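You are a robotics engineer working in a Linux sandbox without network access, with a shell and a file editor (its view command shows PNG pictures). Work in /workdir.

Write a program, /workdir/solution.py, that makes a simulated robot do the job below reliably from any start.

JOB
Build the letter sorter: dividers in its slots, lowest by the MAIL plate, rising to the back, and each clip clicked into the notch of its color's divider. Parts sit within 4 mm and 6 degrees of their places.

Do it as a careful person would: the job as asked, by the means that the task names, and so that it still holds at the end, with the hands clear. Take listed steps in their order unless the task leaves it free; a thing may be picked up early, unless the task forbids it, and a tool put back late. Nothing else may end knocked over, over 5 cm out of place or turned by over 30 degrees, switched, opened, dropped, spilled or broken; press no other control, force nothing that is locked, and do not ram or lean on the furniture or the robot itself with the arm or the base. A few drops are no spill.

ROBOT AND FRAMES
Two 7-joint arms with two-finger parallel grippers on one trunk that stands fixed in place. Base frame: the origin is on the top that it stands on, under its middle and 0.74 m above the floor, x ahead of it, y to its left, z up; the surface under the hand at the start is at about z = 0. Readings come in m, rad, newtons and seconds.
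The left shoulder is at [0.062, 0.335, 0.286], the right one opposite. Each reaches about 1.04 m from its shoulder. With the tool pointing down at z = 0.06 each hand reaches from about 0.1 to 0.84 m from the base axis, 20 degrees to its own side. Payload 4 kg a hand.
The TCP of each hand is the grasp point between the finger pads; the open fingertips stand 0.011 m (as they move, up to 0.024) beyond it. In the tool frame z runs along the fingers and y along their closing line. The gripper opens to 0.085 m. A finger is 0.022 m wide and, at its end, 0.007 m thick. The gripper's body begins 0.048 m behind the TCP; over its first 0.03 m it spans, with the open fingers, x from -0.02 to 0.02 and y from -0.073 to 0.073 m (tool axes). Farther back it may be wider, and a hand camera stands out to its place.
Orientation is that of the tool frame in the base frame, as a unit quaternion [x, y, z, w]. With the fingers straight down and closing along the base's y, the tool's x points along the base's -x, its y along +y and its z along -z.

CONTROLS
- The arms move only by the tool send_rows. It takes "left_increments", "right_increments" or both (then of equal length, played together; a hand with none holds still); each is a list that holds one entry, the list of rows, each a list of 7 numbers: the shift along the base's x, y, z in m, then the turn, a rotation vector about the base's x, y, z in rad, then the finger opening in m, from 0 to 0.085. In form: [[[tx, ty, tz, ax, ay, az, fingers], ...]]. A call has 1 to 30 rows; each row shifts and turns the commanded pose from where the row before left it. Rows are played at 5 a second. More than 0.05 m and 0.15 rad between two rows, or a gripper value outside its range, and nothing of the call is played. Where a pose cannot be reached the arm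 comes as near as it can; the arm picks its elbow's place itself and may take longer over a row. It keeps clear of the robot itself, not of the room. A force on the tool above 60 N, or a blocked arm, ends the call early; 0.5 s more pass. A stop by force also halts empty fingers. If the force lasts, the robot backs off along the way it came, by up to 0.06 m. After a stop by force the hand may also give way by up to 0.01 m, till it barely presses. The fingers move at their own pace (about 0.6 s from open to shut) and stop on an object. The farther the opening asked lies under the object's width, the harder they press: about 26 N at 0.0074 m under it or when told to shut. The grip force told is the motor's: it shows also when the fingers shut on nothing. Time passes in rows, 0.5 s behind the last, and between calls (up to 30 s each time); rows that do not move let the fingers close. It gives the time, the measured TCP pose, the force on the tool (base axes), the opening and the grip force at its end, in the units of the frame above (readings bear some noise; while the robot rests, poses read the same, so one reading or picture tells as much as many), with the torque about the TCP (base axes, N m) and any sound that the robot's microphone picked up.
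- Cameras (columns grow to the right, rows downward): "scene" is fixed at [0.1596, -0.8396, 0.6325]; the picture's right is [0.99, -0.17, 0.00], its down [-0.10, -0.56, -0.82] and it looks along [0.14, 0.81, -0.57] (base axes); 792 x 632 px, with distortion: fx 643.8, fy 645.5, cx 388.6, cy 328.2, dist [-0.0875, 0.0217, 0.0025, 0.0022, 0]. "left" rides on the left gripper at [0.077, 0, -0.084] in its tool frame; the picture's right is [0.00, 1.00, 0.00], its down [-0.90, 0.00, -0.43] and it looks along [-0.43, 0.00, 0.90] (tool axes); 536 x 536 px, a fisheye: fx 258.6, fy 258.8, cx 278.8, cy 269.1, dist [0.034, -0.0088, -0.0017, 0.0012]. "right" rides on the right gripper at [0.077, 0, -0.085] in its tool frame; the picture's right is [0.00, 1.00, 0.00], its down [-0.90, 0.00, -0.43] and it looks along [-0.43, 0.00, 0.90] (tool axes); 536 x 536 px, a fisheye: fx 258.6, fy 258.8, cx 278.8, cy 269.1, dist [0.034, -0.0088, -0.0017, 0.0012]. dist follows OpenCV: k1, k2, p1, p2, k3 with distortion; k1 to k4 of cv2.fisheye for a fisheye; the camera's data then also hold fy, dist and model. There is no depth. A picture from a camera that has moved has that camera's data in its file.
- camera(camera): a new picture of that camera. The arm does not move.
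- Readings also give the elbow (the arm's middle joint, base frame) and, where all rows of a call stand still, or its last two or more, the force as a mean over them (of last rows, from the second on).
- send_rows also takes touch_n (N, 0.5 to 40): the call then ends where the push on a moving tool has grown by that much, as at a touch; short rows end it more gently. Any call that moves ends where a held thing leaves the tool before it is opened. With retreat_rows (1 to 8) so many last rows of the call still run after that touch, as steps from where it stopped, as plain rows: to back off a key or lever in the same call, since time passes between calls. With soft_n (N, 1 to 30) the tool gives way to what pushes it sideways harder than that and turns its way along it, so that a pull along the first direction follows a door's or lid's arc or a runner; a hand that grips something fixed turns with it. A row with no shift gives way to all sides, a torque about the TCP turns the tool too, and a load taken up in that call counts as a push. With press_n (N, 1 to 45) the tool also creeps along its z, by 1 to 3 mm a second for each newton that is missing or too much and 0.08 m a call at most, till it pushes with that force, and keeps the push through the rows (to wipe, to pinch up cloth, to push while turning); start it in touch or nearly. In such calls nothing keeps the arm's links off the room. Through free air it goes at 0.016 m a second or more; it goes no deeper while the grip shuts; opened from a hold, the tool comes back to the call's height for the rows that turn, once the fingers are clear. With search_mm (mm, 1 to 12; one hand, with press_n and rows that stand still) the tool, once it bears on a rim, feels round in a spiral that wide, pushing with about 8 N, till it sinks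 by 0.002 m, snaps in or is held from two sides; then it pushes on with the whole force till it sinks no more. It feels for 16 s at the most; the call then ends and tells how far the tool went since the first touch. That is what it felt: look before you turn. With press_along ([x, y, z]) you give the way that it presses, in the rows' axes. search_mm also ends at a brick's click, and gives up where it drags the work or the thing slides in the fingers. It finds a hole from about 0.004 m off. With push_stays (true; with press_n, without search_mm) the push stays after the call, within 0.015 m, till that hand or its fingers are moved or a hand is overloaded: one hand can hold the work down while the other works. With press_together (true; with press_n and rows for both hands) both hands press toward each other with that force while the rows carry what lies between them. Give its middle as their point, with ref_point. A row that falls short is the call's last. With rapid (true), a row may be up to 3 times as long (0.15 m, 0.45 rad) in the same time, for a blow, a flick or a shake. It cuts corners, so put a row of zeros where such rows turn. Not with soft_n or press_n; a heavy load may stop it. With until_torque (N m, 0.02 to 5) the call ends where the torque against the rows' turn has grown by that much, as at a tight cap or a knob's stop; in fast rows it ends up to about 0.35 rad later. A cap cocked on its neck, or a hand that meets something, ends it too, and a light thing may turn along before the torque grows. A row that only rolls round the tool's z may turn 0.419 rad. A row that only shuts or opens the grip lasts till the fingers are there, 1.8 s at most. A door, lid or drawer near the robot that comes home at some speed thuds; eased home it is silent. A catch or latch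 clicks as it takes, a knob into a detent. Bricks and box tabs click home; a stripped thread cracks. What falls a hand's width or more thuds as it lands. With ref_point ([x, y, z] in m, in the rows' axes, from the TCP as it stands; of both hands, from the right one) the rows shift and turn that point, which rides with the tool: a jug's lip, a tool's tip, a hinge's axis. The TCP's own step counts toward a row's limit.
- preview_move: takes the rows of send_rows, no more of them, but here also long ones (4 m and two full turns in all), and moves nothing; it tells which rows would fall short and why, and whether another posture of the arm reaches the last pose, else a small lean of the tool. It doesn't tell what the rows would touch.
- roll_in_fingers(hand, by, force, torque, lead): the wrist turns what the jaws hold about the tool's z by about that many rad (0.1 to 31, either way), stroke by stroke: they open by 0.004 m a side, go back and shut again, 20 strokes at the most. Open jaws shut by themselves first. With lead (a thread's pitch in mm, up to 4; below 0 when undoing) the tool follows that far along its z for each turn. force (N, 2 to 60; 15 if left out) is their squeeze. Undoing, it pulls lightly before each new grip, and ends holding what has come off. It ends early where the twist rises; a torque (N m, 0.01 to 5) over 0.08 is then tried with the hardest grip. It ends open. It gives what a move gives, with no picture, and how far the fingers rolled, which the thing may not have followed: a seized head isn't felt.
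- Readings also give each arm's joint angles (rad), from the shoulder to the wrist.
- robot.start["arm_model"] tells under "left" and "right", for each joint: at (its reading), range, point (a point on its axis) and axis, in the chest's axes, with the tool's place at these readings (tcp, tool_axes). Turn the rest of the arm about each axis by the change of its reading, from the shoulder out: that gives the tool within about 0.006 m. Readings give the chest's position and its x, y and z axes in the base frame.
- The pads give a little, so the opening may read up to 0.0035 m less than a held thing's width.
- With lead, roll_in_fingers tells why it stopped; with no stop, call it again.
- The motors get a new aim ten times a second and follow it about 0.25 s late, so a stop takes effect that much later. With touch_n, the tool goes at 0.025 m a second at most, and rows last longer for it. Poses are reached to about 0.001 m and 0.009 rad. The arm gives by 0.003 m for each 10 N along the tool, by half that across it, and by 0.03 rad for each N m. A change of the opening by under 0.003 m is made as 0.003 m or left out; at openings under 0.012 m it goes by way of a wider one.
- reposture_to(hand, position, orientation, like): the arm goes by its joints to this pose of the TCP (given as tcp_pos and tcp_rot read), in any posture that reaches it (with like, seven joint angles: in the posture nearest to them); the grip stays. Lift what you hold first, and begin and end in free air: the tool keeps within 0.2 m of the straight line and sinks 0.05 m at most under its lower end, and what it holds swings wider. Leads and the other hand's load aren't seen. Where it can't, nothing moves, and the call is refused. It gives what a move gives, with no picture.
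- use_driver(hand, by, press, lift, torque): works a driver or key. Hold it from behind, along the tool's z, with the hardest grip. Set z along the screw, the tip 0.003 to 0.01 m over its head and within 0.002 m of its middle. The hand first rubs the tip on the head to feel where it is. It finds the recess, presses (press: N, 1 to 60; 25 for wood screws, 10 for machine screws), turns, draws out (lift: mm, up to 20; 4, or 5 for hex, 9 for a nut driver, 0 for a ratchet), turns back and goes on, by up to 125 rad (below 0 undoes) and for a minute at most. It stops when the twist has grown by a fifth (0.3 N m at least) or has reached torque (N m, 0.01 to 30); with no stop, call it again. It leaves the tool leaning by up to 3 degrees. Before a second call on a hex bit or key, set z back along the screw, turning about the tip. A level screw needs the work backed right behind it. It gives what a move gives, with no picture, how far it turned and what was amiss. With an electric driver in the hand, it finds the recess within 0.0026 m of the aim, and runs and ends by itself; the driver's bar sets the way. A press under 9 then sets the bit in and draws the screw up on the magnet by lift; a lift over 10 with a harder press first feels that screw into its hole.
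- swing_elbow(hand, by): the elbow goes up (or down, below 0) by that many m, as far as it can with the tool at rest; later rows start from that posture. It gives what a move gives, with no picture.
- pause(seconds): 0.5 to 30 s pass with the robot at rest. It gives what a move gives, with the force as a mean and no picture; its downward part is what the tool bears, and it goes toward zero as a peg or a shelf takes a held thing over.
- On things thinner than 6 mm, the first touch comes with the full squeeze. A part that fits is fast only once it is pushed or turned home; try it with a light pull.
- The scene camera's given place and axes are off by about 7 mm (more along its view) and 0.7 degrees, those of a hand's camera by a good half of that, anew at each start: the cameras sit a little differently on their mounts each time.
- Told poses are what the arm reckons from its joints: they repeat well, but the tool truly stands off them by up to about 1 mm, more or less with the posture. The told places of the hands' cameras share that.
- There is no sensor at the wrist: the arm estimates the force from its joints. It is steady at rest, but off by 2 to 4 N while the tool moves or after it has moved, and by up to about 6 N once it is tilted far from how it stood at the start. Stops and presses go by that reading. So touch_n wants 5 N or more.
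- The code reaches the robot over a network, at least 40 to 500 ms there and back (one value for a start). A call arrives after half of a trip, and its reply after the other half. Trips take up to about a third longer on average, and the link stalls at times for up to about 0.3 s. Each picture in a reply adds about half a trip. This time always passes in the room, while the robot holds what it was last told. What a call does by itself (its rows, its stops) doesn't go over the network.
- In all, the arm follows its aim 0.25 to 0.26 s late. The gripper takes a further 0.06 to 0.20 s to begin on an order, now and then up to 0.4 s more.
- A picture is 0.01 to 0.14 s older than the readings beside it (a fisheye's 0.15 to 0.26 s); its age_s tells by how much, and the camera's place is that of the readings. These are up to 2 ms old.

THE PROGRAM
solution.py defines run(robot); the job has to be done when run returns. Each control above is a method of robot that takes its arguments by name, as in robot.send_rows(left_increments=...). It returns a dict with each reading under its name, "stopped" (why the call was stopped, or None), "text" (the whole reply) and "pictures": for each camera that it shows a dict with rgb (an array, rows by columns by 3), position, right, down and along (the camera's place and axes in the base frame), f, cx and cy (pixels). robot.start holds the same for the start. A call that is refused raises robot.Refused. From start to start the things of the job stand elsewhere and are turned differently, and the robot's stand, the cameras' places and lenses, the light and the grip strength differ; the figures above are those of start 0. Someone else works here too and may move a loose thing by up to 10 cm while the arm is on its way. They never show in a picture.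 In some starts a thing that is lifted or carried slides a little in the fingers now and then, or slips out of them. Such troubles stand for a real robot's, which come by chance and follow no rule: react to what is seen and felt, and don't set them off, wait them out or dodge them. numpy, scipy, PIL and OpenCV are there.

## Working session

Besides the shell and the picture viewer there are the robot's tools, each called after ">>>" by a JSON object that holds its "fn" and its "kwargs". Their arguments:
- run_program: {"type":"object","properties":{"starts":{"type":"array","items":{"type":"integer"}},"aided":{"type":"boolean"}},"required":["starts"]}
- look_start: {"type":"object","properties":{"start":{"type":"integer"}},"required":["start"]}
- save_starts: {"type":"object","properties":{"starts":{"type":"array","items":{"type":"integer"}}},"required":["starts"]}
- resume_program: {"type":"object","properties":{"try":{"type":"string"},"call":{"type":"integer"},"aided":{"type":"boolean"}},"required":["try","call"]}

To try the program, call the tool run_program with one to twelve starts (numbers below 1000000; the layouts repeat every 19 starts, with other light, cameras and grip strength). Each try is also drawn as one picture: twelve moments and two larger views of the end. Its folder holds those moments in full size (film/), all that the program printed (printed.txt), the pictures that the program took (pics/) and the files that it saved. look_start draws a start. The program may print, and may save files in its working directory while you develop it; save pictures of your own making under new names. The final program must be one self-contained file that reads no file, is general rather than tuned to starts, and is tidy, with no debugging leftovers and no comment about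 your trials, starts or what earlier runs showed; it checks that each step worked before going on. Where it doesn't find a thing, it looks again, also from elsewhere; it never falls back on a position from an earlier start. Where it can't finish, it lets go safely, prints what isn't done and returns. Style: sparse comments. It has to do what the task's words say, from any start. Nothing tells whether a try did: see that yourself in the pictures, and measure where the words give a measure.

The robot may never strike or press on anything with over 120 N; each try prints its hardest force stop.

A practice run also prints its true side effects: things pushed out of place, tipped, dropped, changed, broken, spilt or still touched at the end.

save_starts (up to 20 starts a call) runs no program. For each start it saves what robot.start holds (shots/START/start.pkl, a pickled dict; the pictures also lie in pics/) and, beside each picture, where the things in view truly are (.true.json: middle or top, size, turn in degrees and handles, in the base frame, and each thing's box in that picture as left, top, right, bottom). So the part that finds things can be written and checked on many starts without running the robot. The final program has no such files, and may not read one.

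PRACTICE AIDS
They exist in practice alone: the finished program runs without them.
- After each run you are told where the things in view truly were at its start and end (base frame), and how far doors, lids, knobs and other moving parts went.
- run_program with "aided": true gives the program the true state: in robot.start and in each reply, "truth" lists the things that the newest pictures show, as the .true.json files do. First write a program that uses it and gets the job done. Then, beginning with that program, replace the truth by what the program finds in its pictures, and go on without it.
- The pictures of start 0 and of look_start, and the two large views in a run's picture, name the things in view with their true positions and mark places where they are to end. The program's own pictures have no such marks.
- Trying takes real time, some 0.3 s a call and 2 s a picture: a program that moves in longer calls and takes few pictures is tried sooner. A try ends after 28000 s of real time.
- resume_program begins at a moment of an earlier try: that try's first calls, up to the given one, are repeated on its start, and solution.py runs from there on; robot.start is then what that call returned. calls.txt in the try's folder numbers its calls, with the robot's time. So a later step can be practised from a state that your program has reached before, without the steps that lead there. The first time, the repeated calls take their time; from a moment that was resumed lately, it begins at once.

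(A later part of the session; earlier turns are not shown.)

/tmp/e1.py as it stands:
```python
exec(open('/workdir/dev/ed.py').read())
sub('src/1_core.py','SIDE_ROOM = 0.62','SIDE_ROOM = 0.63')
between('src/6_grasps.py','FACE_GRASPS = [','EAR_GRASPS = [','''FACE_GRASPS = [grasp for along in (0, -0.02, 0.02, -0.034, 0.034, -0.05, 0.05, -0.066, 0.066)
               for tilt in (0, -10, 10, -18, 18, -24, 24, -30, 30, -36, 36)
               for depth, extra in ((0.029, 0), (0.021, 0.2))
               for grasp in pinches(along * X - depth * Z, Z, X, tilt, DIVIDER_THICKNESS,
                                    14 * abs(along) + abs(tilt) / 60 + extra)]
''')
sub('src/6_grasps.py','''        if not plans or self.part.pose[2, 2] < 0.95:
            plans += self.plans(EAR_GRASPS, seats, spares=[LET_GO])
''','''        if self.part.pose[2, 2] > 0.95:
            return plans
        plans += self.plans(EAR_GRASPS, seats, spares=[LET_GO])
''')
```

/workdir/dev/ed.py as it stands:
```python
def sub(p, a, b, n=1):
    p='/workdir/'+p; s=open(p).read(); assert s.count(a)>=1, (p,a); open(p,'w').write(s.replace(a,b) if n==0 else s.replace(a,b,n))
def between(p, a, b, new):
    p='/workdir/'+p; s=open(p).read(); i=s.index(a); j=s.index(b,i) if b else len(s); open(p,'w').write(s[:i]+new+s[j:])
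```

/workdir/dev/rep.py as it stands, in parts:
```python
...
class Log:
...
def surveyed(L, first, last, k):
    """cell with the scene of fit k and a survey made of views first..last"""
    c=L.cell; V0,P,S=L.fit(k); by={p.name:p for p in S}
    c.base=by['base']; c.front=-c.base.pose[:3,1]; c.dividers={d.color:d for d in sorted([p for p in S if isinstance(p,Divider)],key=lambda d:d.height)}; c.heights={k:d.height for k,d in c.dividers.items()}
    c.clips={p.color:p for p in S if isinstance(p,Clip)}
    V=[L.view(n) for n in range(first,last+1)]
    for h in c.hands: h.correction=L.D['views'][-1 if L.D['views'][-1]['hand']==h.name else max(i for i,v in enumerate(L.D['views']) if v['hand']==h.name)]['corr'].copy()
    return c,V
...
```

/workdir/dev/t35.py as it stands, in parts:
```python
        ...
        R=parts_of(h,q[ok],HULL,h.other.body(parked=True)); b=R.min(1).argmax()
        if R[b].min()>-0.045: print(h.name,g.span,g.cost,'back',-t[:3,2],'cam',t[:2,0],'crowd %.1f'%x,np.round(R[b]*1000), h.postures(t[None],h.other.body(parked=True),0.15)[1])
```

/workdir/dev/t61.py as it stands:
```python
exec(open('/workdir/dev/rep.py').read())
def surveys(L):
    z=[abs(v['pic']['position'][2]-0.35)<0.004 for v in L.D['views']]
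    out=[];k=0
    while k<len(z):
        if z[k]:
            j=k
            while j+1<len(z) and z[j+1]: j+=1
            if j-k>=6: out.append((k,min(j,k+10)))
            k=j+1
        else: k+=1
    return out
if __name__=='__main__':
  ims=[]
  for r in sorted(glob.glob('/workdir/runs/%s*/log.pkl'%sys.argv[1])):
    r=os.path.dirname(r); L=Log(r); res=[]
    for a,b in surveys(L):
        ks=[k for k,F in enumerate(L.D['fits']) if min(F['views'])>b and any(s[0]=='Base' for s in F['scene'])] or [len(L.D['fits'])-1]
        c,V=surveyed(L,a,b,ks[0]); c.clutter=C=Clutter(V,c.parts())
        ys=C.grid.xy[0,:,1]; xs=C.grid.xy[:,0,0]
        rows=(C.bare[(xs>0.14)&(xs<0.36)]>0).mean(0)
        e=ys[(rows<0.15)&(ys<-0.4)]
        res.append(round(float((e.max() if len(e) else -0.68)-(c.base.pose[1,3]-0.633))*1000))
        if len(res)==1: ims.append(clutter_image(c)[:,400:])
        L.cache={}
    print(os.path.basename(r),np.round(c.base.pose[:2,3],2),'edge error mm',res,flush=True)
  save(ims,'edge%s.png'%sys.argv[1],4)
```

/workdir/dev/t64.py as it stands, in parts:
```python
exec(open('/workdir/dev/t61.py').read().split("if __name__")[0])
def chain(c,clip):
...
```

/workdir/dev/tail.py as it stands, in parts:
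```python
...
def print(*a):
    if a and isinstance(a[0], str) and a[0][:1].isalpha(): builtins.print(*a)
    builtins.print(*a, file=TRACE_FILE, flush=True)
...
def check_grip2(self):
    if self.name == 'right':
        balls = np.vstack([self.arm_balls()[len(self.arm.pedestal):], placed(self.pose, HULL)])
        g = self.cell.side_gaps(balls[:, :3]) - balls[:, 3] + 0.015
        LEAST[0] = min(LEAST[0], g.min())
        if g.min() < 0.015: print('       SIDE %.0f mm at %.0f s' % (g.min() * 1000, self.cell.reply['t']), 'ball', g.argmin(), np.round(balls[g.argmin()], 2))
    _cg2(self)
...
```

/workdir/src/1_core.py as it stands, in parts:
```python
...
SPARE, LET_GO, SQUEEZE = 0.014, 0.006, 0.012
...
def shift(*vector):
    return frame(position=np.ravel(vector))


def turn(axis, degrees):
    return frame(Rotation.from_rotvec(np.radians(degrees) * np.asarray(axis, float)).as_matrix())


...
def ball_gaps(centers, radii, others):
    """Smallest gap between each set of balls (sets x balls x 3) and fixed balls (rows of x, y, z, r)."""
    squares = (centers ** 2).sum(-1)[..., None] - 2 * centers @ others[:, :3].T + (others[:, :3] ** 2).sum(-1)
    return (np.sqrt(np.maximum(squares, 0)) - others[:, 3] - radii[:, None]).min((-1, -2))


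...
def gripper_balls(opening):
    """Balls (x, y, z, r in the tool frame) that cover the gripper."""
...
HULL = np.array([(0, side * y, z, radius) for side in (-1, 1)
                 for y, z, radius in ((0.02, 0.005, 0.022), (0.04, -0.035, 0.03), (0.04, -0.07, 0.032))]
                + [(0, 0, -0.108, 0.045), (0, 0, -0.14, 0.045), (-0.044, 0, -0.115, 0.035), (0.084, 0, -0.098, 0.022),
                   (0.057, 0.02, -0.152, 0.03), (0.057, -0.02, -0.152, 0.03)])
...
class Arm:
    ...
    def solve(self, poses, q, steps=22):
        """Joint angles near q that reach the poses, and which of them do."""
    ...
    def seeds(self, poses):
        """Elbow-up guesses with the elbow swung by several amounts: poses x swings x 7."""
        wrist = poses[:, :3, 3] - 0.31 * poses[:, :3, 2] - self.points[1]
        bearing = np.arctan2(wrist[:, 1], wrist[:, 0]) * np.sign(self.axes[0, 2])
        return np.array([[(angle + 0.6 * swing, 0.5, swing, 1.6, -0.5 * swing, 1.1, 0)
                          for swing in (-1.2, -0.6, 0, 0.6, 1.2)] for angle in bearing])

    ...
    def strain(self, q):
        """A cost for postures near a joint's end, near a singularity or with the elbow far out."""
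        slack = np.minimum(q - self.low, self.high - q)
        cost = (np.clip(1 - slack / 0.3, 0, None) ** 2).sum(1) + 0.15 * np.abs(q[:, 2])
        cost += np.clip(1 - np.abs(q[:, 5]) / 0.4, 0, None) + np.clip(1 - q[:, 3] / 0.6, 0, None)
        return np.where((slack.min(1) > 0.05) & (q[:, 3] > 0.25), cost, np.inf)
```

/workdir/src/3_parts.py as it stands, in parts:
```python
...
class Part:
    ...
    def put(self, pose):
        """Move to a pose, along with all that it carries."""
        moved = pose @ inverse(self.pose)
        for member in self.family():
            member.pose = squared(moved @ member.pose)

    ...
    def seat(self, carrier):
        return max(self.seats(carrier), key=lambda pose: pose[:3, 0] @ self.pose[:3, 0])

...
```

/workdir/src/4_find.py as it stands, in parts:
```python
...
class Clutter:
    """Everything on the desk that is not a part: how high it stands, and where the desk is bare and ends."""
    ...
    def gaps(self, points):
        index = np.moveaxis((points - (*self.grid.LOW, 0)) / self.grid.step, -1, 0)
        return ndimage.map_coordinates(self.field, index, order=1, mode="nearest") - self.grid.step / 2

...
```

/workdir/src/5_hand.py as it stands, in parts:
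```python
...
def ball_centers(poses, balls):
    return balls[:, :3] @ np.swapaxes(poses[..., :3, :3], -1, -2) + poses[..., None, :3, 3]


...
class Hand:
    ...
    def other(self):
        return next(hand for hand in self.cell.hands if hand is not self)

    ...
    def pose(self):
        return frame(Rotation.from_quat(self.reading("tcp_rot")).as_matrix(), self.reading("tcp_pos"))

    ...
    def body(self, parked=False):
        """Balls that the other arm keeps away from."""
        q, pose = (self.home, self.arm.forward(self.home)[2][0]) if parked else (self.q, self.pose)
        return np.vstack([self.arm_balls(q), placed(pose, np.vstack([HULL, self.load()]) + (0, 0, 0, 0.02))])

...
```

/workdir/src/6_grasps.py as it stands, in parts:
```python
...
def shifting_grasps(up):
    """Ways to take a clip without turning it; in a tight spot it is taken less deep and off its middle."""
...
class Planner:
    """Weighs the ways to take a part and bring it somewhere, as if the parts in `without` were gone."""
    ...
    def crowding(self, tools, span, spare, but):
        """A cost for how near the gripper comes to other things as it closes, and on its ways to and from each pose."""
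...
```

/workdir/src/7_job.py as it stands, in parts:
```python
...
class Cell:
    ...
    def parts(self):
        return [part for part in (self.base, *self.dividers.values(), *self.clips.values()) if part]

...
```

```bash
cd /workdir && cat > dev/t65.py <<'E'
exec(open('/workdir/dev/t61.py').read().split("if __name__")[0])
L=Log('035_start53'); a,b=surveys(L)[1]
ks=[k for k,F in enumerate(L.D['fits']) if min(F['views'])>b and any(s[0]=='Base' for s in F['scene'])]
c,V=surveyed(L,a,b,ks[0]); c.clutter=C=Clutter(V,c.parts())
clip=c.clips['yellow']; c.clips['red'].put(c.clips['red'].seat(c.dividers['red']))
clip.put(shift(0.127,-0.359,0.0125)@turn(Z,-71))
h=c.hands[0]; print('pedestal',h.arm.pedestal[0], 'clutter gap',C.gaps(clip.pose[None,:3,3]))
P=Planner(c,clip)
for g in shifting_grasps(clip.up):
    T=clip.pose@g.pose
    lean=-T[:3,2]
    if lean[0]<0.2: continue
    cr=P.crowding(T[None],g.span,LET_GO,())[0]
    q,good=h.arm.solve(np.repeat(T[None],5,0),h.arm.seeds(T[None])[0])
    room=h.room(q,HULL,h.other.body(parked=True))
    fine=gripper_balls(g.span+LET_GO)
    print('span %.3f lean'%g.span,np.round(lean,2),'cam',np.round(T[2,0],2),'crowd %.1f'%cr,'ik',good.sum(),'strain',np.round(h.arm.strain(q).min(),2),'room',np.round(room[good].max(initial=-1)*1000),'hull/ped',np.round(ball_gaps(ball_centers(T[None],HULL),HULL[:,3],h.arm.pedestal)*1000),'fine/ped',np.round(ball_gaps(ball_centers(T[None],fine),fine[:,3],h.arm.pedestal)*1000))
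E
python dev/t65.py; ls runs/036_start72/pics | tail -30 | tr '\n' ' '; grep -l -i "itself\|pedestal" dev/x*.py dev/e1.py dev/h*.py; grep -h "why:" runs/0[23]*/trace.txt | cut -c1-230 | sed 's/[0-9.]\+/N/g' | sort | uniq -c | sort -rn | head -5
```

```text
pedestal [ 0.06 -0.33  0.02  0.05] clutter gap [0.14]
span 0.014 lean [ 0.23 -0.67  0.71] cam 0.71 crowd 0.0 ik 5 strain 0.26 room -10.0 hull/ped [-0.] fine/ped [8.]
span 0.014 lean [ 0.27 -0.77  0.57] cam 0.82 crowd 0.4 ik 5 strain 0.09 room -8.0 hull/ped [2.] fine/ped [9.]
span 0.040 lean [0.24 0.08 0.97] cam 0.26 crowd 0.0 ik 0 strain inf room -1000.0 hull/ped [-26.] fine/ped [-21.]
span 0.040 lean [0.24 0.08 0.97] cam -0.26 crowd 0.0 ik 0 strain inf room -1000.0 hull/ped [-16.] fine/ped [-11.]
span 0.040 lean [0.47 0.16 0.87] cam 0.5 crowd 0.0 ik 0 strain inf room -1000.0 hull/ped [-6.] fine/ped [-4.]
span 0.040 lean [0.47 0.16 0.87] cam -0.5 crowd 0.0 ik 0 strain inf room -1000.0 hull/ped [-3.] fine/ped [1.]
span 0.040 lean [0.67 0.23 0.71] cam 0.71 crowd 0.0 ik 5 strain 0.29 room -9.0 hull/ped [1.] fine/ped [3.]
span 0.040 lean [0.77 0.27 0.57] cam 0.82 crowd 0.4 ik 5 strain 0.1 room -8.0 hull/ped [2.] fine/ped [4.]
span 0.040 lean [0.26 0.09 0.96] cam 0.28 crowd 0.0 ik 0 strain inf room -1000.0 hull/ped [-20.] fine/ped [-18.]
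span 0.040 lean [0.26 0.09 0.96] cam -0.28 crowd 0.0 ik 0 strain inf room -1000.0 hull/ped [-10.] fine/ped [-4.]
span 0.040 lean [0.41 0.14 0.9 ] cam 0.44 crowd 0.0 ik 0 strain inf room -1000.0 hull/ped [-9.] fine/ped [-7.]
span 0.040 lean [0.41 0.14 0.9 ] cam -0.44 crowd 0.0 ik 0 strain inf room -1000.0 hull/ped [2.] fine/ped [6.]
756_left.json 756_left.png 759_left.json 759_left.png 762_left.json 762_left.png 765_left.json 765_left.png 770_right.json 770_right.png 773_right.json 773_right.png 776_right.json 776_right.png 779_right.json 779_right.png 782_right.json 782_right.png 785_right.json 785_right.png 789_left.json 789_left.png 792_left.json 792_left.png 795_left.json 795_left.png 798_left.json 798_left.png 801_left.json 801_left.png      14        why: it found no way there; nothing moved
```

View /workdir/runs/036_start72/film.png

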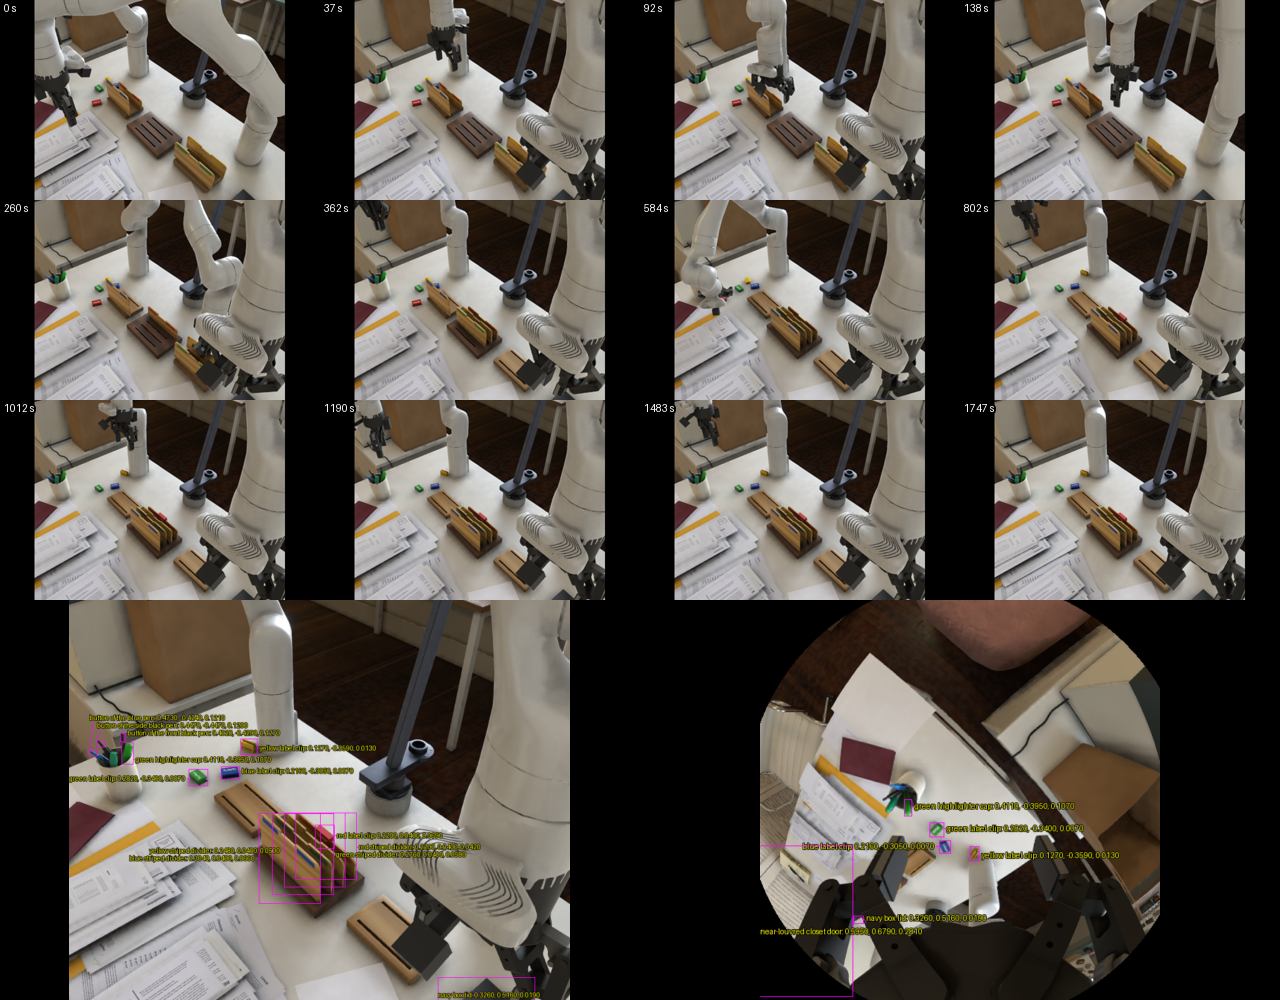

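```bash
cd /workdir; md5sum solution.py bak/solution_final_B.py; wc -l solution.py
```

```text
ccec9ce6af4035b8206e4c65ee9e39b3  solution.py
ccec9ce6af4035b8206e4c65ee9e39b3  bak/solution_final_B.py
1882 solution.py
```

>>> {"fn": "run_program", "kwargs": {"starts": [60,62,63,66,67,69]}}

```text
start 60: the program ran to its end; ended at 1065 s after 544 calls; force stops 0; side effects: none; picture: runs/037_start60/film.png
truly, at the start (base frame, m): red striped divider middle [0.281, -0.176, 0.038], turned -88.0 degrees; yellow striped divider middle [0.208, 0.255, 0.046], turned -85.0 degrees; green striped divider middle [0.268, 0.26, 0.054], turned -85.0 degrees; blue striped divider middle [0.341, -0.173, 0.062], turned -88.0 degrees; red label clip middle [0.33, -0.308, 0.007], turned -108.0 degrees; yellow label clip middle [0.279, -0.375, 0.007], turned -121.0 degrees; green label clip middle [0.208, -0.411, 0.007], turned 53.0 degrees; blue label clip middle [0.207, -0.286, 0.013], turned -63.0 degrees; button of the side black pen middle [0.447, -0.447, 0.12], slid to -0.0 (shut 0.0, open 0.006); button of the blue pen middle [0.473, -0.424, 0.121], slid to -0.0 (shut 0.0, open 0.006); button of the front black pen middle [0.402, -0.429, 0.127], slid to -0.0 (shut 0.0, open 0.006); button of the rear black pen middle [0.467, -0.384, 0.121], slid to -0.0 (shut 0.0, open 0.006); teal marker cap middle [0.447, -0.378, 0.117], turned -164.0 degrees; green highlighter cap middle [0.411, -0.395, 0.107], turned -163.0 degrees; blue pen middle [0.437, -0.422, 0.061], turned 152.0 degrees; black pen middle [0.427, -0.416, 0.06], turned 151.0 degrees
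truly, at the end (base frame, m): red striped divider middle [0.22, 0.039, 0.042], turned -90.0 degrees; yellow striped divider middle [0.248, 0.039, 0.05], turned -90.0 degrees; green striped divider middle [0.276, 0.039, 0.058], turned -90.0 degrees; blue striped divider middle [0.304, 0.039, 0.066], turned -90.0 degrees; red label clip middle [0.22, 0.039, 0.069], turned -90.0 degrees; yellow label clip middle [0.248, 0.039, 0.085], turned 90.0 degrees; green label clip middle [0.276, 0.039, 0.101], turned 90.0 degrees; blue label clip middle [0.304, 0.039, 0.117], turned -90.0 degrees; near louvred closet door middle [0.595, 0.679, 0.281], turned to -0.0 degrees (shut 0.0, open 75.0); rose quartz stone middle [0.398, 0.457, 0.063], turned -85.0 degrees; button of the front black pen middle [0.402, -0.429, 0.127], slid to -0.0 (shut 0.0, open 0.006); button of the side black pen middle [0.447, -0.447, 0.12], slid to -0.0 (shut 0.0, open 0.006); dried starfish middle [0.334, 0.544, 0.043], turned -42.0 degrees; navy box lid middle [0.326, 0.516, 0.019], turned -92.0 degrees; button of the blue pen middle [0.473, -0.424, 0.121], slid to -0.0 (shut 0.0, open 0.006); green highlighter cap middle [0.411, -0.395, 0.107], turned -163.0 degrees
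truly, parts that move: button of the side black pen slides from 0 (shut) to 6 (open) mm: -0 at the start, -0 to -0 on the way, -0 at the end; button of the blue pen slides from 0 (shut) to 6 (open) mm: -0 at the start, -0 to -0 on the way, -0 at the end; button of the front black pen slides from 0 (shut) to 6 (open) mm: -0 at the start, -0 to -0 on the way, -0 at the end; button of the rear black pen slides from 0 (shut) to 6 (open) mm: -0 at the start, -0 to -0 on the way, -0 at the end; near louvred closet door turns from 0 (shut) to 75 (open) degrees: -0 at the start, -0 to -0 on the way, -0 at the end
The letter sorter is built.

start 62: the program ran to its end; ended at 1883 s after 732 calls; force stops 0; side effects: none; picture: runs/037_start62/film.png
truly, at the start (base frame, m): red striped divider middle [0.217, -0.17, 0.038], turned -90.0 degrees; yellow striped divider middle [0.206, 0.261, 0.046], turned -86.0 degrees; green striped divider middle [0.266, 0.266, 0.054], turned -86.0 degrees; blue striped divider middle [0.277, -0.17, 0.062], turned -90.0 degrees; red label clip middle [0.339, -0.232, 0.007], turned -162.0 degrees; yellow label clip middle [0.263, -0.408, 0.007], turned 98.0 degrees; green label clip middle [0.355, -0.372, 0.007], turned -152.0 degrees; blue label clip middle [0.315, -0.303, 0.007], turned -140.0 degrees; button of the blue pen middle [0.473, -0.424, 0.121], slid to -0.0 (shut 0.0, open 0.006); button of the side black pen middle [0.447, -0.447, 0.12], slid to -0.0 (shut 0.0, open 0.006); button of the rear black pen middle [0.467, -0.384, 0.121], slid to -0.0 (shut 0.0, open 0.006); teal marker cap middle [0.447, -0.378, 0.117], turned -164.0 degrees; button of the front black pen middle [0.402, -0.429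, 0.127], slid to -0.0 (shut 0.0, open 0.006); green highlighter cap middle [0.411, -0.395, 0.107], turned -163.0 degrees; black pen middle [0.447, -0.414, 0.06], turned 144.0 degrees; blue pen middle [0.437, -0.422, 0.061], turned 152.0 degrees
truly, at the end (base frame, m): red striped divider middle [0.213, 0.039, 0.042], turned -91.0 degrees; yellow striped divider middle [0.242, 0.039, 0.05], turned -91.0 degrees; green striped divider middle [0.269, 0.038, 0.058], turned -91.0 degrees; blue striped divider middle [0.298, 0.038, 0.066], turned -91.0 degrees; red label clip middle [0.213, 0.039, 0.069], turned 89.0 degrees; yellow label clip middle [0.242, 0.039, 0.085], turned -91.0 degrees; green label clip middle [0.269, 0.038, 0.101], turned -91.0 degrees; blue label clip middle [0.298, 0.038, 0.117], turned -91.0 degrees; near louvred closet door middle [0.595, 0.679, 0.281], turned to -0.0 degrees (shut 0.0, open 75.0); rose quartz stone middle [0.399, 0.457, 0.063], turned -85.0 degrees; button of the front black pen middle [0.402, -0.429, 0.127], slid to -0.0 (shut 0.0, open 0.006); dried starfish middle [0.334, 0.544, 0.043], turned -42.0 degrees; navy box lid middle [0.326, 0.516, 0.019], turned -92.0 degrees; button of the blue pen middle [0.473, -0.424, 0.121], slid to -0.0 (shut 0.0, open 0.006); green highlighter cap middle [0.411, -0.395, 0.107], turned -163.0 degrees; button of the rear black pen middle [0.467, -0.384, 0.121], slid to -0.0 (shut 0.0, open 0.006)
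truly, parts that move: button of the blue pen slides from 0 (shut) to 6 (open) mm: -0 at the start, -0 to -0 on the way, -0 at the end; button of the side black pen slides from 0 (shut) to 6 (open) mm: -0 at the start, -0 to -0 on the way, -0 at the end; button of the rear black pen slides from 0 (shut) to 6 (open) mm: -0 at the start, -0 to -0 on the way, -0 at the end; button of the front black pen slides from 0 (shut) to 6 (open) mm: -0 at the start, -0 to -0 on the way, -0 at the end; near louvred closet door turns from 0 (shut) to 75 (open) degrees: -0 at the start, -0 to -0 on the way, -0 at the end
Looking again: the yellow clip slipped out of the fingers.
Looking again: the yellow clip slipped out of the fingers.
Looking again: the green clip is not where it was.
Looking again: the green clip slipped out of the fingers.
The letter sorter is built.

start 63: the program ran to its end; ended at 1462 s after 651 calls; force stops 0; side effects: none; picture: runs/037_start63/film.png
truly, at the start (base frame, m): red striped divider middle [0.205, -0.066, 0.038], turned -86.0 degrees; yellow striped divider middle [0.215, 0.355, 0.046], turned -90.0 degrees; green striped divider middle [0.275, 0.355, 0.054], turned -90.0 degrees; blue striped divider middle [0.265, -0.062, 0.062], turned -86.0 degrees; red label clip middle [0.312, -0.186, 0.007], turned -151.0 degrees; yellow label clip middle [0.334, -0.399, 0.007], turned 60.0 degrees; green label clip middle [0.21, -0.309, 0.007], turned 0.0 degrees; blue label clip middle [0.23, -0.238, 0.007], turned -35.0 degrees; teal marker cap middle [0.447, -0.278, 0.117], turned -164.0 degrees; button of the rear black pen middle [0.467, -0.284, 0.121], slid to -0.0 (shut 0.0, open 0.006); button of the front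 black pen middle [0.402, -0.329, 0.127], slid to -0.0 (shut 0.0, open 0.006); green highlighter cap middle [0.411, -0.295, 0.107], turned -163.0 degrees; button of the blue pen middle [0.473, -0.324, 0.121], slid to -0.0 (shut 0.0, open 0.006); button of the side black pen middle [0.447, -0.347, 0.12], slid to -0.0 (shut 0.0, open 0.006); black pen middle [0.419, -0.304, 0.063], turned 170.0 degrees; water bill envelope middle [0.596, 0.205, 0.021], turned 1.0 degrees
truly, at the end (base frame, m): red striped divider middle [0.22, 0.14, 0.042], turned -90.0 degrees; yellow striped divider middle [0.248, 0.14, 0.05], turned -90.0 degrees; green striped divider middle [0.276, 0.14, 0.058], turned -90.0 degrees; blue striped divider middle [0.304, 0.14, 0.066], turned -90.0 degrees; red label clip middle [0.22, 0.14, 0.069], turned -90.0 degrees; yellow label clip middle [0.248, 0.14, 0.085], turned 90.0 degrees; green label clip middle [0.276, 0.14, 0.101], turned 90.0 degrees; blue label clip middle [0.304, 0.14, 0.117], turned 90.0 degrees; rose quartz stone middle [0.399, 0.557, 0.063], turned -85.0 degrees; near louvred closet door middle [0.595, 0.779, 0.281], turned to -0.0 degrees (shut 0.0, open 75.0); note sheet middle [0.38, 0.387, 0.0], its own corners [[0.331, 0.463, 0.0], [0.291, 0.371, 0.0], [0.428, 0.311, 0.0], [0.469, 0.402, 0.0]], 100% lying open; navy box lid middle [0.326, 0.616, 0.019], turned -92.0 degrees; dried starfish middle [0.334, 0.644, 0.043], turned -42.0 degrees; button of the side black pen middle [0.447, -0.347, 0.12], slid to -0.0 (shut 0.0, open 0.006); labelled envelope middle [0.517, 0.577, 0.001], turned -99.0 degrees; button of the front black pen middle [0.402, -0.329, 0.127], slid to -0.0 (shut 0.0, open 0.006)
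truly, parts that move: button of the rear black pen slides from 0 (shut) to 6 (open) mm: -0 at the start, -0 to -0 on the way, -0 at the end; button of the front black pen slides from 0 (shut) to 6 (open) mm: -0 at the start, -0 to -0 on the way, -0 at the end; button of the blue pen slides from 0 (shut) to 6 (open) mm: -0 at the start, -0 to -0 on the way, -0 at the end; button of the side black pen slides from 0 (shut) to 6 (open) mm: -0 at the start, -0 to -0 on the way, -0 at the end; near louvred closet door turns from 0 (shut) to 75 (open) degrees: -0 at the start, -0 to -0 on the way, -0 at the end
Looking again: the red clip is not where it was.
The letter sorter is built.

start 66: the program ran to its end; ended at 934 s after 473 calls; force stops 0; side effects: none; picture: runs/037_start66/film.png
truly, at the start (base frame, m): red striped divider middle [0.264, -0.111, 0.038], turned -85.0 degrees; yellow striped divider middle [0.215, 0.305, 0.046], turned -90.0 degrees; green striped divider middle [0.275, 0.305, 0.054], turned -90.0 degrees; blue striped divider middle [0.324, -0.105, 0.062], turned -85.0 degrees; red label clip middle [0.351, -0.299, 0.007], turned 33.0 degrees; yellow label clip middle [0.287, -0.262, 0.013], turned -107.0 degrees; green label clip middle [0.251, -0.326, 0.007], turned -11.0 degrees; blue label clip middle [0.226, -0.27, 0.013], turned -100.0 degrees; button of the rear black pen middle [0.467, -0.334, 0.121], slid to -0.0 (shut 0.0, open 0.006); button of the blue pen middle [0.473, -0.374, 0.121], slid to -0.0 (shut 0.0, open 0.006); teal marker cap middle [0.447, -0.328, 0.117], turned -164.0 degrees; button of the side black pen middle [0.447, -0.397, 0.12], slid to -0.0 (shut 0.0, open 0.006); button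 of the front black pen middle [0.402, -0.379, 0.127], slid to -0.0 (shut 0.0, open 0.006); green highlighter cap middle [0.411, -0.345, 0.107], turned -163.0 degrees; black pen middle [0.447, -0.364, 0.06], turned 144.0 degrees; blue pen middle [0.437, -0.372, 0.061], turned 152.0 degrees
truly, at the end (base frame, m): red striped divider middle [0.22, 0.089, 0.042], turned -90.0 degrees; yellow striped divider middle [0.248, 0.09, 0.05], turned -90.0 degrees; green striped divider middle [0.276, 0.089, 0.058], turned -90.0 degrees; blue striped divider middle [0.304, 0.09, 0.066], turned -90.0 degrees; red label clip middle [0.22, 0.089, 0.069], turned 90.0 degrees; yellow label clip middle [0.248, 0.09, 0.085], turned -91.0 degrees; green label clip middle [0.276, 0.089, 0.101], turned -90.0 degrees; blue label clip middle [0.304, 0.09, 0.117], turned -91.0 degrees; rose quartz stone middle [0.399, 0.507, 0.063], turned -85.0 degrees; near louvred closet door middle [0.595, 0.729, 0.281], turned to -0.0 degrees (shut 0.0, open 75.0); dried starfish middle [0.334, 0.594, 0.043], turned -42.0 degrees; button of the side black pen middle [0.447, -0.397, 0.12], slid to -0.0 (shut 0.0, open 0.006); navy box lid middle [0.326, 0.566, 0.019], turned -92.0 degrees; button of the front black pen middle [0.402, -0.379, 0.127], slid to -0.0 (shut 0.0, open 0.006); button of the blue pen middle [0.473, -0.374, 0.121], slid to -0.0 (shut 0.0, open 0.006); note sheet middle [0.38, 0.337, 0.0], its own corners [[0.331, 0.413, 0.0], [0.291, 0.321, 0.0], [0.428, 0.261, 0.0], [0.469, 0.352, 0.0]], 100% lying open
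truly, parts that move: button of the rear black pen slides from 0 (shut) to 6 (open) mm: -0 at the start, -0 to -0 on the way, -0 at the end; button of the blue pen slides from 0 (shut) to 6 (open) mm: -0 at the start, -0 to -0 on the way, -0 at the end; button of the side black pen slides from 0 (shut) to 6 (open) mm: -0 at the start, -0 to -0 on the way, -0 at the end; button of the front black pen slides from 0 (shut) to 6 (open) mm: -0 at the start, -0 to -0 on the way, -0 at the end; near louvred closet door turns from 0 (shut) to 75 (open) degrees: -0 at the start, -0 to -0 on the way, -0 at the end
The letter sorter is built.

start 67: the program ran to its end; ended at 1273 s after 576 calls; force stops 0; side effects: none; picture: runs/037_start67/film.png
truly, at the start (base frame, m): red striped divider middle [0.236, -0.073, 0.038], turned -69.0 degrees; yellow striped divider middle [0.212, 0.35, 0.046], turned -91.0 degrees; green striped divider middle [0.272, 0.349, 0.054], turned -91.0 degrees; blue striped divider middle [0.292, -0.051, 0.062], turned -69.0 degrees; red label clip middle [0.319, -0.2, 0.007], turned -42.0 degrees; yellow label clip middle [0.295, -0.298, 0.007], turned -36.0 degrees; green label clip middle [0.224, -0.331, 0.007], turned 79.0 degrees; blue label clip middle [0.223, -0.211, 0.007], turned 29.0 degrees; button of the rear black pen middle [0.467, -0.284, 0.121], slid to -0.0 (shut 0.0, open 0.006); button of the blue pen middle [0.473, -0.324, 0.121], slid to -0.0 (shut 0.0, open 0.006); button of the front black pen middle [0.402, -0.329, 0.127], slid to -0.0 (shut 0.0, open 0.006); teal marker cap middle [0.447, -0.278, 0.117], turned -164.0 degrees; button of the side black pen middle [0.447, -0.347, 0.12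], slid to -0.0 (shut 0.0, open 0.006); green highlighter cap middle [0.411, -0.295, 0.107], turned -163.0 degrees; black pen middle [0.419, -0.304, 0.063], turned 170.0 degrees; black pen middle [0.447, -0.314, 0.06], turned 144.0 degrees
truly, at the end (base frame, m): red striped divider middle [0.224, 0.14, 0.042], turned -91.0 degrees; yellow striped divider middle [0.252, 0.139, 0.05], turned -91.0 degrees; green striped divider middle [0.28, 0.139, 0.058], turned -91.0 degrees; blue striped divider middle [0.308, 0.138, 0.066], turned -91.0 degrees; red label clip middle [0.224, 0.14, 0.069], turned 88.0 degrees; yellow label clip middle [0.252, 0.139, 0.085], turned 89.0 degrees; green label clip middle [0.28, 0.139, 0.101], turned -91.0 degrees; blue label clip middle [0.308, 0.138, 0.117], turned 89.0 degrees; rose quartz stone middle [0.399, 0.557, 0.063], turned -85.0 degrees; near louvred closet door middle [0.595, 0.779, 0.281], turned to -0.0 degrees (shut 0.0, open 75.0); note sheet middle [0.38, 0.387, 0.0], its own corners [[0.331, 0.463, 0.0], [0.291, 0.371, 0.0], [0.428, 0.311, 0.0], [0.469, 0.402, 0.0]], 100% lying open; navy box lid middle [0.326, 0.616, 0.019], turned -92.0 degrees; dried starfish middle [0.334, 0.644, 0.043], turned -42.0 degrees; button of the side black pen middle [0.447, -0.347, 0.12], slid to -0.0 (shut 0.0, open 0.006); labelled envelope middle [0.517, 0.577, 0.001], turned -99.0 degrees; button of the front black pen middle [0.402, -0.329, 0.127], slid to -0.0 (shut 0.0, open 0.006)
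truly, parts that move: button of the rear black pen slides from 0 (shut) to 6 (open) mm: -0 at the start, -0 to -0 on the way, -0 at the end; button of the blue pen slides from 0 (shut) to 6 (open) mm: -0 at the start, -0 to -0 on the way, -0 at the end; button of the front black pen slides from 0 (shut) to 6 (open) mm: -0 at the start, -0 to -0 on the way, -0 at the end; button of the side black pen slides from 0 (shut) to 6 (open) mm: -0 at the start, -0 to -0 on the way, -0 at the end; near louvred closet door turns from 0 (shut) to 75 (open) degrees: -0 at the start, -0 to -0 on the way, -0 at the end
The letter sorter is built.

start 69: the program ran to its end; ended at 1503 s after 660 calls; force stops 0; side effects: none; picture: runs/037_start69/film.png
truly, at the start (base frame, m): red striped divider middle [0.258, -0.086, 0.038], turned -95.0 degrees; yellow striped divider middle [0.211, 0.383, 0.046], turned -90.0 degrees; green striped divider middle [0.271, 0.382, 0.054], turned -90.0 degrees; blue striped divider middle [0.317, -0.091, 0.062], turned -95.0 degrees; red label clip middle [0.324, -0.279, 0.007], turned 120.0 degrees; yellow label clip middle [0.275, -0.293, 0.013], turned -95.0 degrees; green label clip middle [0.212, -0.353, 0.007], turned 162.0 degrees; blue label clip middle [0.267, -0.22, 0.013], turned -86.0 degrees; button of the front black pen middle [0.402, -0.329, 0.127], slid to -0.0 (shut 0.0, open 0.006); teal marker cap middle [0.447, -0.278, 0.117], turned -164.0 degrees; green highlighter cap middle [0.411, -0.295, 0.107], turned -163.0 degrees; button of the rear black pen middle [0.467, -0.284, 0.121], slid to -0.0 (shut 0.0, open 0.006); button of the side black pen middle [0.447, -0.347, 0.12], slid to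 -0.0 (shut 0.0, open 0.006); button of the blue pen middle [0.473, -0.324, 0.121], slid to -0.0 (shut 0.0, open 0.006); black pen middle [0.419, -0.304, 0.063], turned 170.0 degrees; black pen middle [0.427, -0.316, 0.06], turned 151.0 degrees
truly, at the end (base frame, m): red striped divider middle [0.213, 0.143, 0.042], turned -90.0 degrees; yellow striped divider middle [0.241, 0.143, 0.05], turned -90.0 degrees; green striped divider middle [0.269, 0.143, 0.058], turned -90.0 degrees; blue striped divider middle [0.297, 0.143, 0.066], turned -90.0 degrees; red label clip middle [0.213, 0.143, 0.069], turned -90.0 degrees; yellow label clip middle [0.241, 0.143, 0.085], turned -90.0 degrees; green label clip middle [0.269, 0.143, 0.101], turned -90.0 degrees; blue label clip middle [0.297, 0.143, 0.117], turned -90.0 degrees; rose quartz stone middle [0.399, 0.557, 0.063], turned -85.0 degrees; near louvred closet door middle [0.595, 0.779, 0.281], turned to -0.0 degrees (shut 0.0, open 75.0); note sheet middle [0.38, 0.387, 0.0], its own corners [[0.331, 0.463, 0.0], [0.291, 0.371, 0.0], [0.428, 0.311, 0.0], [0.469, 0.402, 0.0]], 100% lying open; navy box lid middle [0.326, 0.616, 0.019], turned -92.0 degrees; dried starfish middle [0.334, 0.644, 0.043], turned -42.0 degrees; labelled envelope middle [0.517, 0.577, 0.001], turned -99.0 degrees; button of the side black pen middle [0.447, -0.347, 0.12], slid to -0.0 (shut 0.0, open 0.006); button of the front black pen middle [0.402, -0.329, 0.127], slid to -0.0 (shut 0.0, open 0.006)
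truly, parts that move: button of the front black pen slides from 0 (shut) to 6 (open) mm: -0 at the start, -0 to -0 on the way, -0 at the end; button of the rear black pen slides from 0 (shut) to 6 (open) mm: -0 at the start, -0 to -0 on the way, -0 at the end; button of the side black pen slides from 0 (shut) to 6 (open) mm: -0 at the start, -0 to -0 on the way, -0 at the end; button of the blue pen slides from 0 (shut) to 6 (open) mm: -0 at the start, -0 to -0 on the way, -0 at the end; near louvred closet door turns from 0 (shut) to 75 (open) degrees: -0 at the start, -0 to -0 on the way, -0 at the end
Looking again: the red clip slipped out of the fingers.
Looking again: the green clip slipped out of the fingers.
The letter sorter is built.
```

View /workdir/runs/037_start62/film.png

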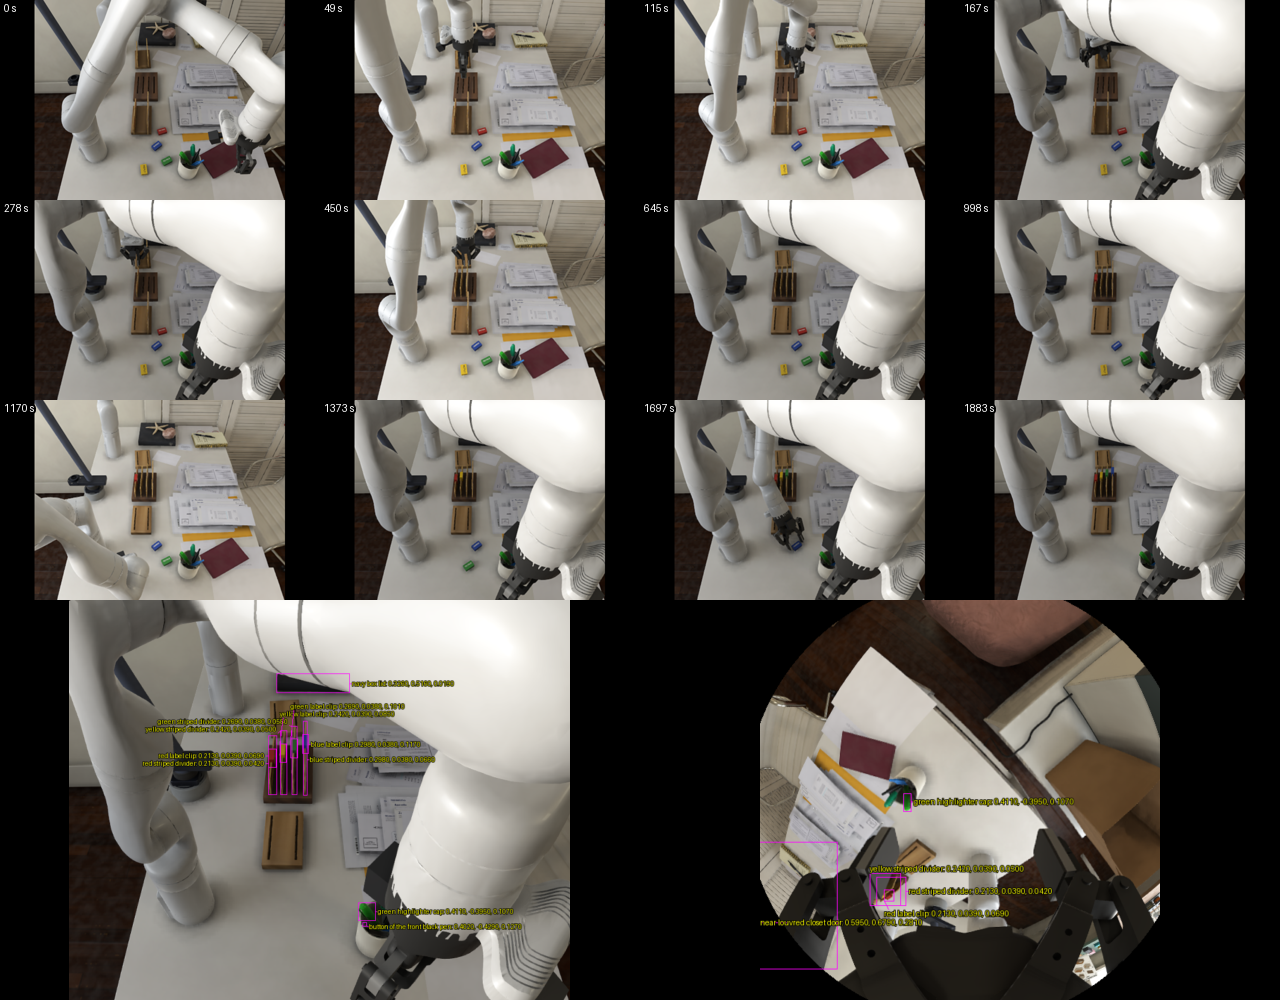

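```bash
cd /workdir; md5sum solution.py; python -m py_compile solution.py && echo compiles; echo '--- imports'; grep -nE '^(import|from) ' solution.py; echo '--- file io / debug'; grep -nE 'open\(|imwrite|imread|pickle|np\.(save|load)|truth|DEBUG|debug' solution.py; echo '--- prints'; grep -n 'print(' solution.py; echo '--- comments'; grep -nE '#' solution.py | head -60; echo '--- printed'; for s in 76 72 64 68 51 58 65 61; do echo "== $s"; cat runs/036_start$s/printed.txt; done
```

```text
ccec9ce6af4035b8206e4c65ee9e39b3  solution.py
compiles
--- imports
2:import functools
3:import itertools
4:from collections import namedtuple
6:import cv2
7:import numpy as np
8:from scipy import ndimage
9:from scipy.sparse.csgraph import dijkstra
10:from scipy.spatial.transform import Rotation
--- file io / debug
--- prints
1835:                print(f"While backing off: {trouble}.")
1873:                print("The letter sorter is built.")
1877:            print(f"Looking again: {trouble}.")
1882:    print("Not done: " + ("; ".join(cell.undone()) or "the last check") + ".")
--- comments
16:# Hue range in degrees, and the saturation from which a pixel counts fully.
37:# Shares of a part's outline that a picture has to bear out.
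47:# ---------------------------------------------------------------- geometry
117:# ---------------------------------------------------------------- the robot's shape
148:# The desk reaches at least this far to the right. Tall things stand beyond its end: up to which x, and how far off.
215:# ---------------------------------------------------------------- pictures
336:# ---------------------------------------------------------------- the parts
477:# ---------------------------------------------------------------- fitting parts to pictures
583:# ---------------------------------------------------------------- finding things on the desk
920:# ---------------------------------------------------------------- moving a hand
1282:# ---------------------------------------------------------------- choosing grasps
1473:# ---------------------------------------------------------------- the job
1518:    # ------------------------------------------------------------ looking
1581:                # Something may merely hide it.
1662:    # ------------------------------------------------------------ handling
--- printed
== 76
The letter sorter is built.
== 72
Looking again: the yellow clip slipped out of the fingers.
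Looking again: no hand can reach the yellow clip.
Looking again: no hand can reach the yellow clip.
Looking again: no hand can reach the yellow clip.
Looking again: no hand can reach the yellow clip.
Looking again: no hand can reach the yellow clip.
Looking again: no hand can reach the yellow clip.
Looking again: no hand can reach the yellow clip.
Looking again: no hand can reach the yellow clip.
Looking again: no hand can reach the yellow clip.
Looking again: no hand can reach the yellow clip.
Not done: the yellow clip is not clicked on; the green clip is not clicked on; the blue clip is not clicked on.
== 64
Looking again: the yellow clip is not where it was.
The letter sorter is built.
== 68
Looking again: the fingers did not close on the green clip.
The letter sorter is built.
== 51
The letter sorter is built.
== 58
The letter sorter is built.
== 65
The letter sorter is built.
== 61
The letter sorter is built.
```

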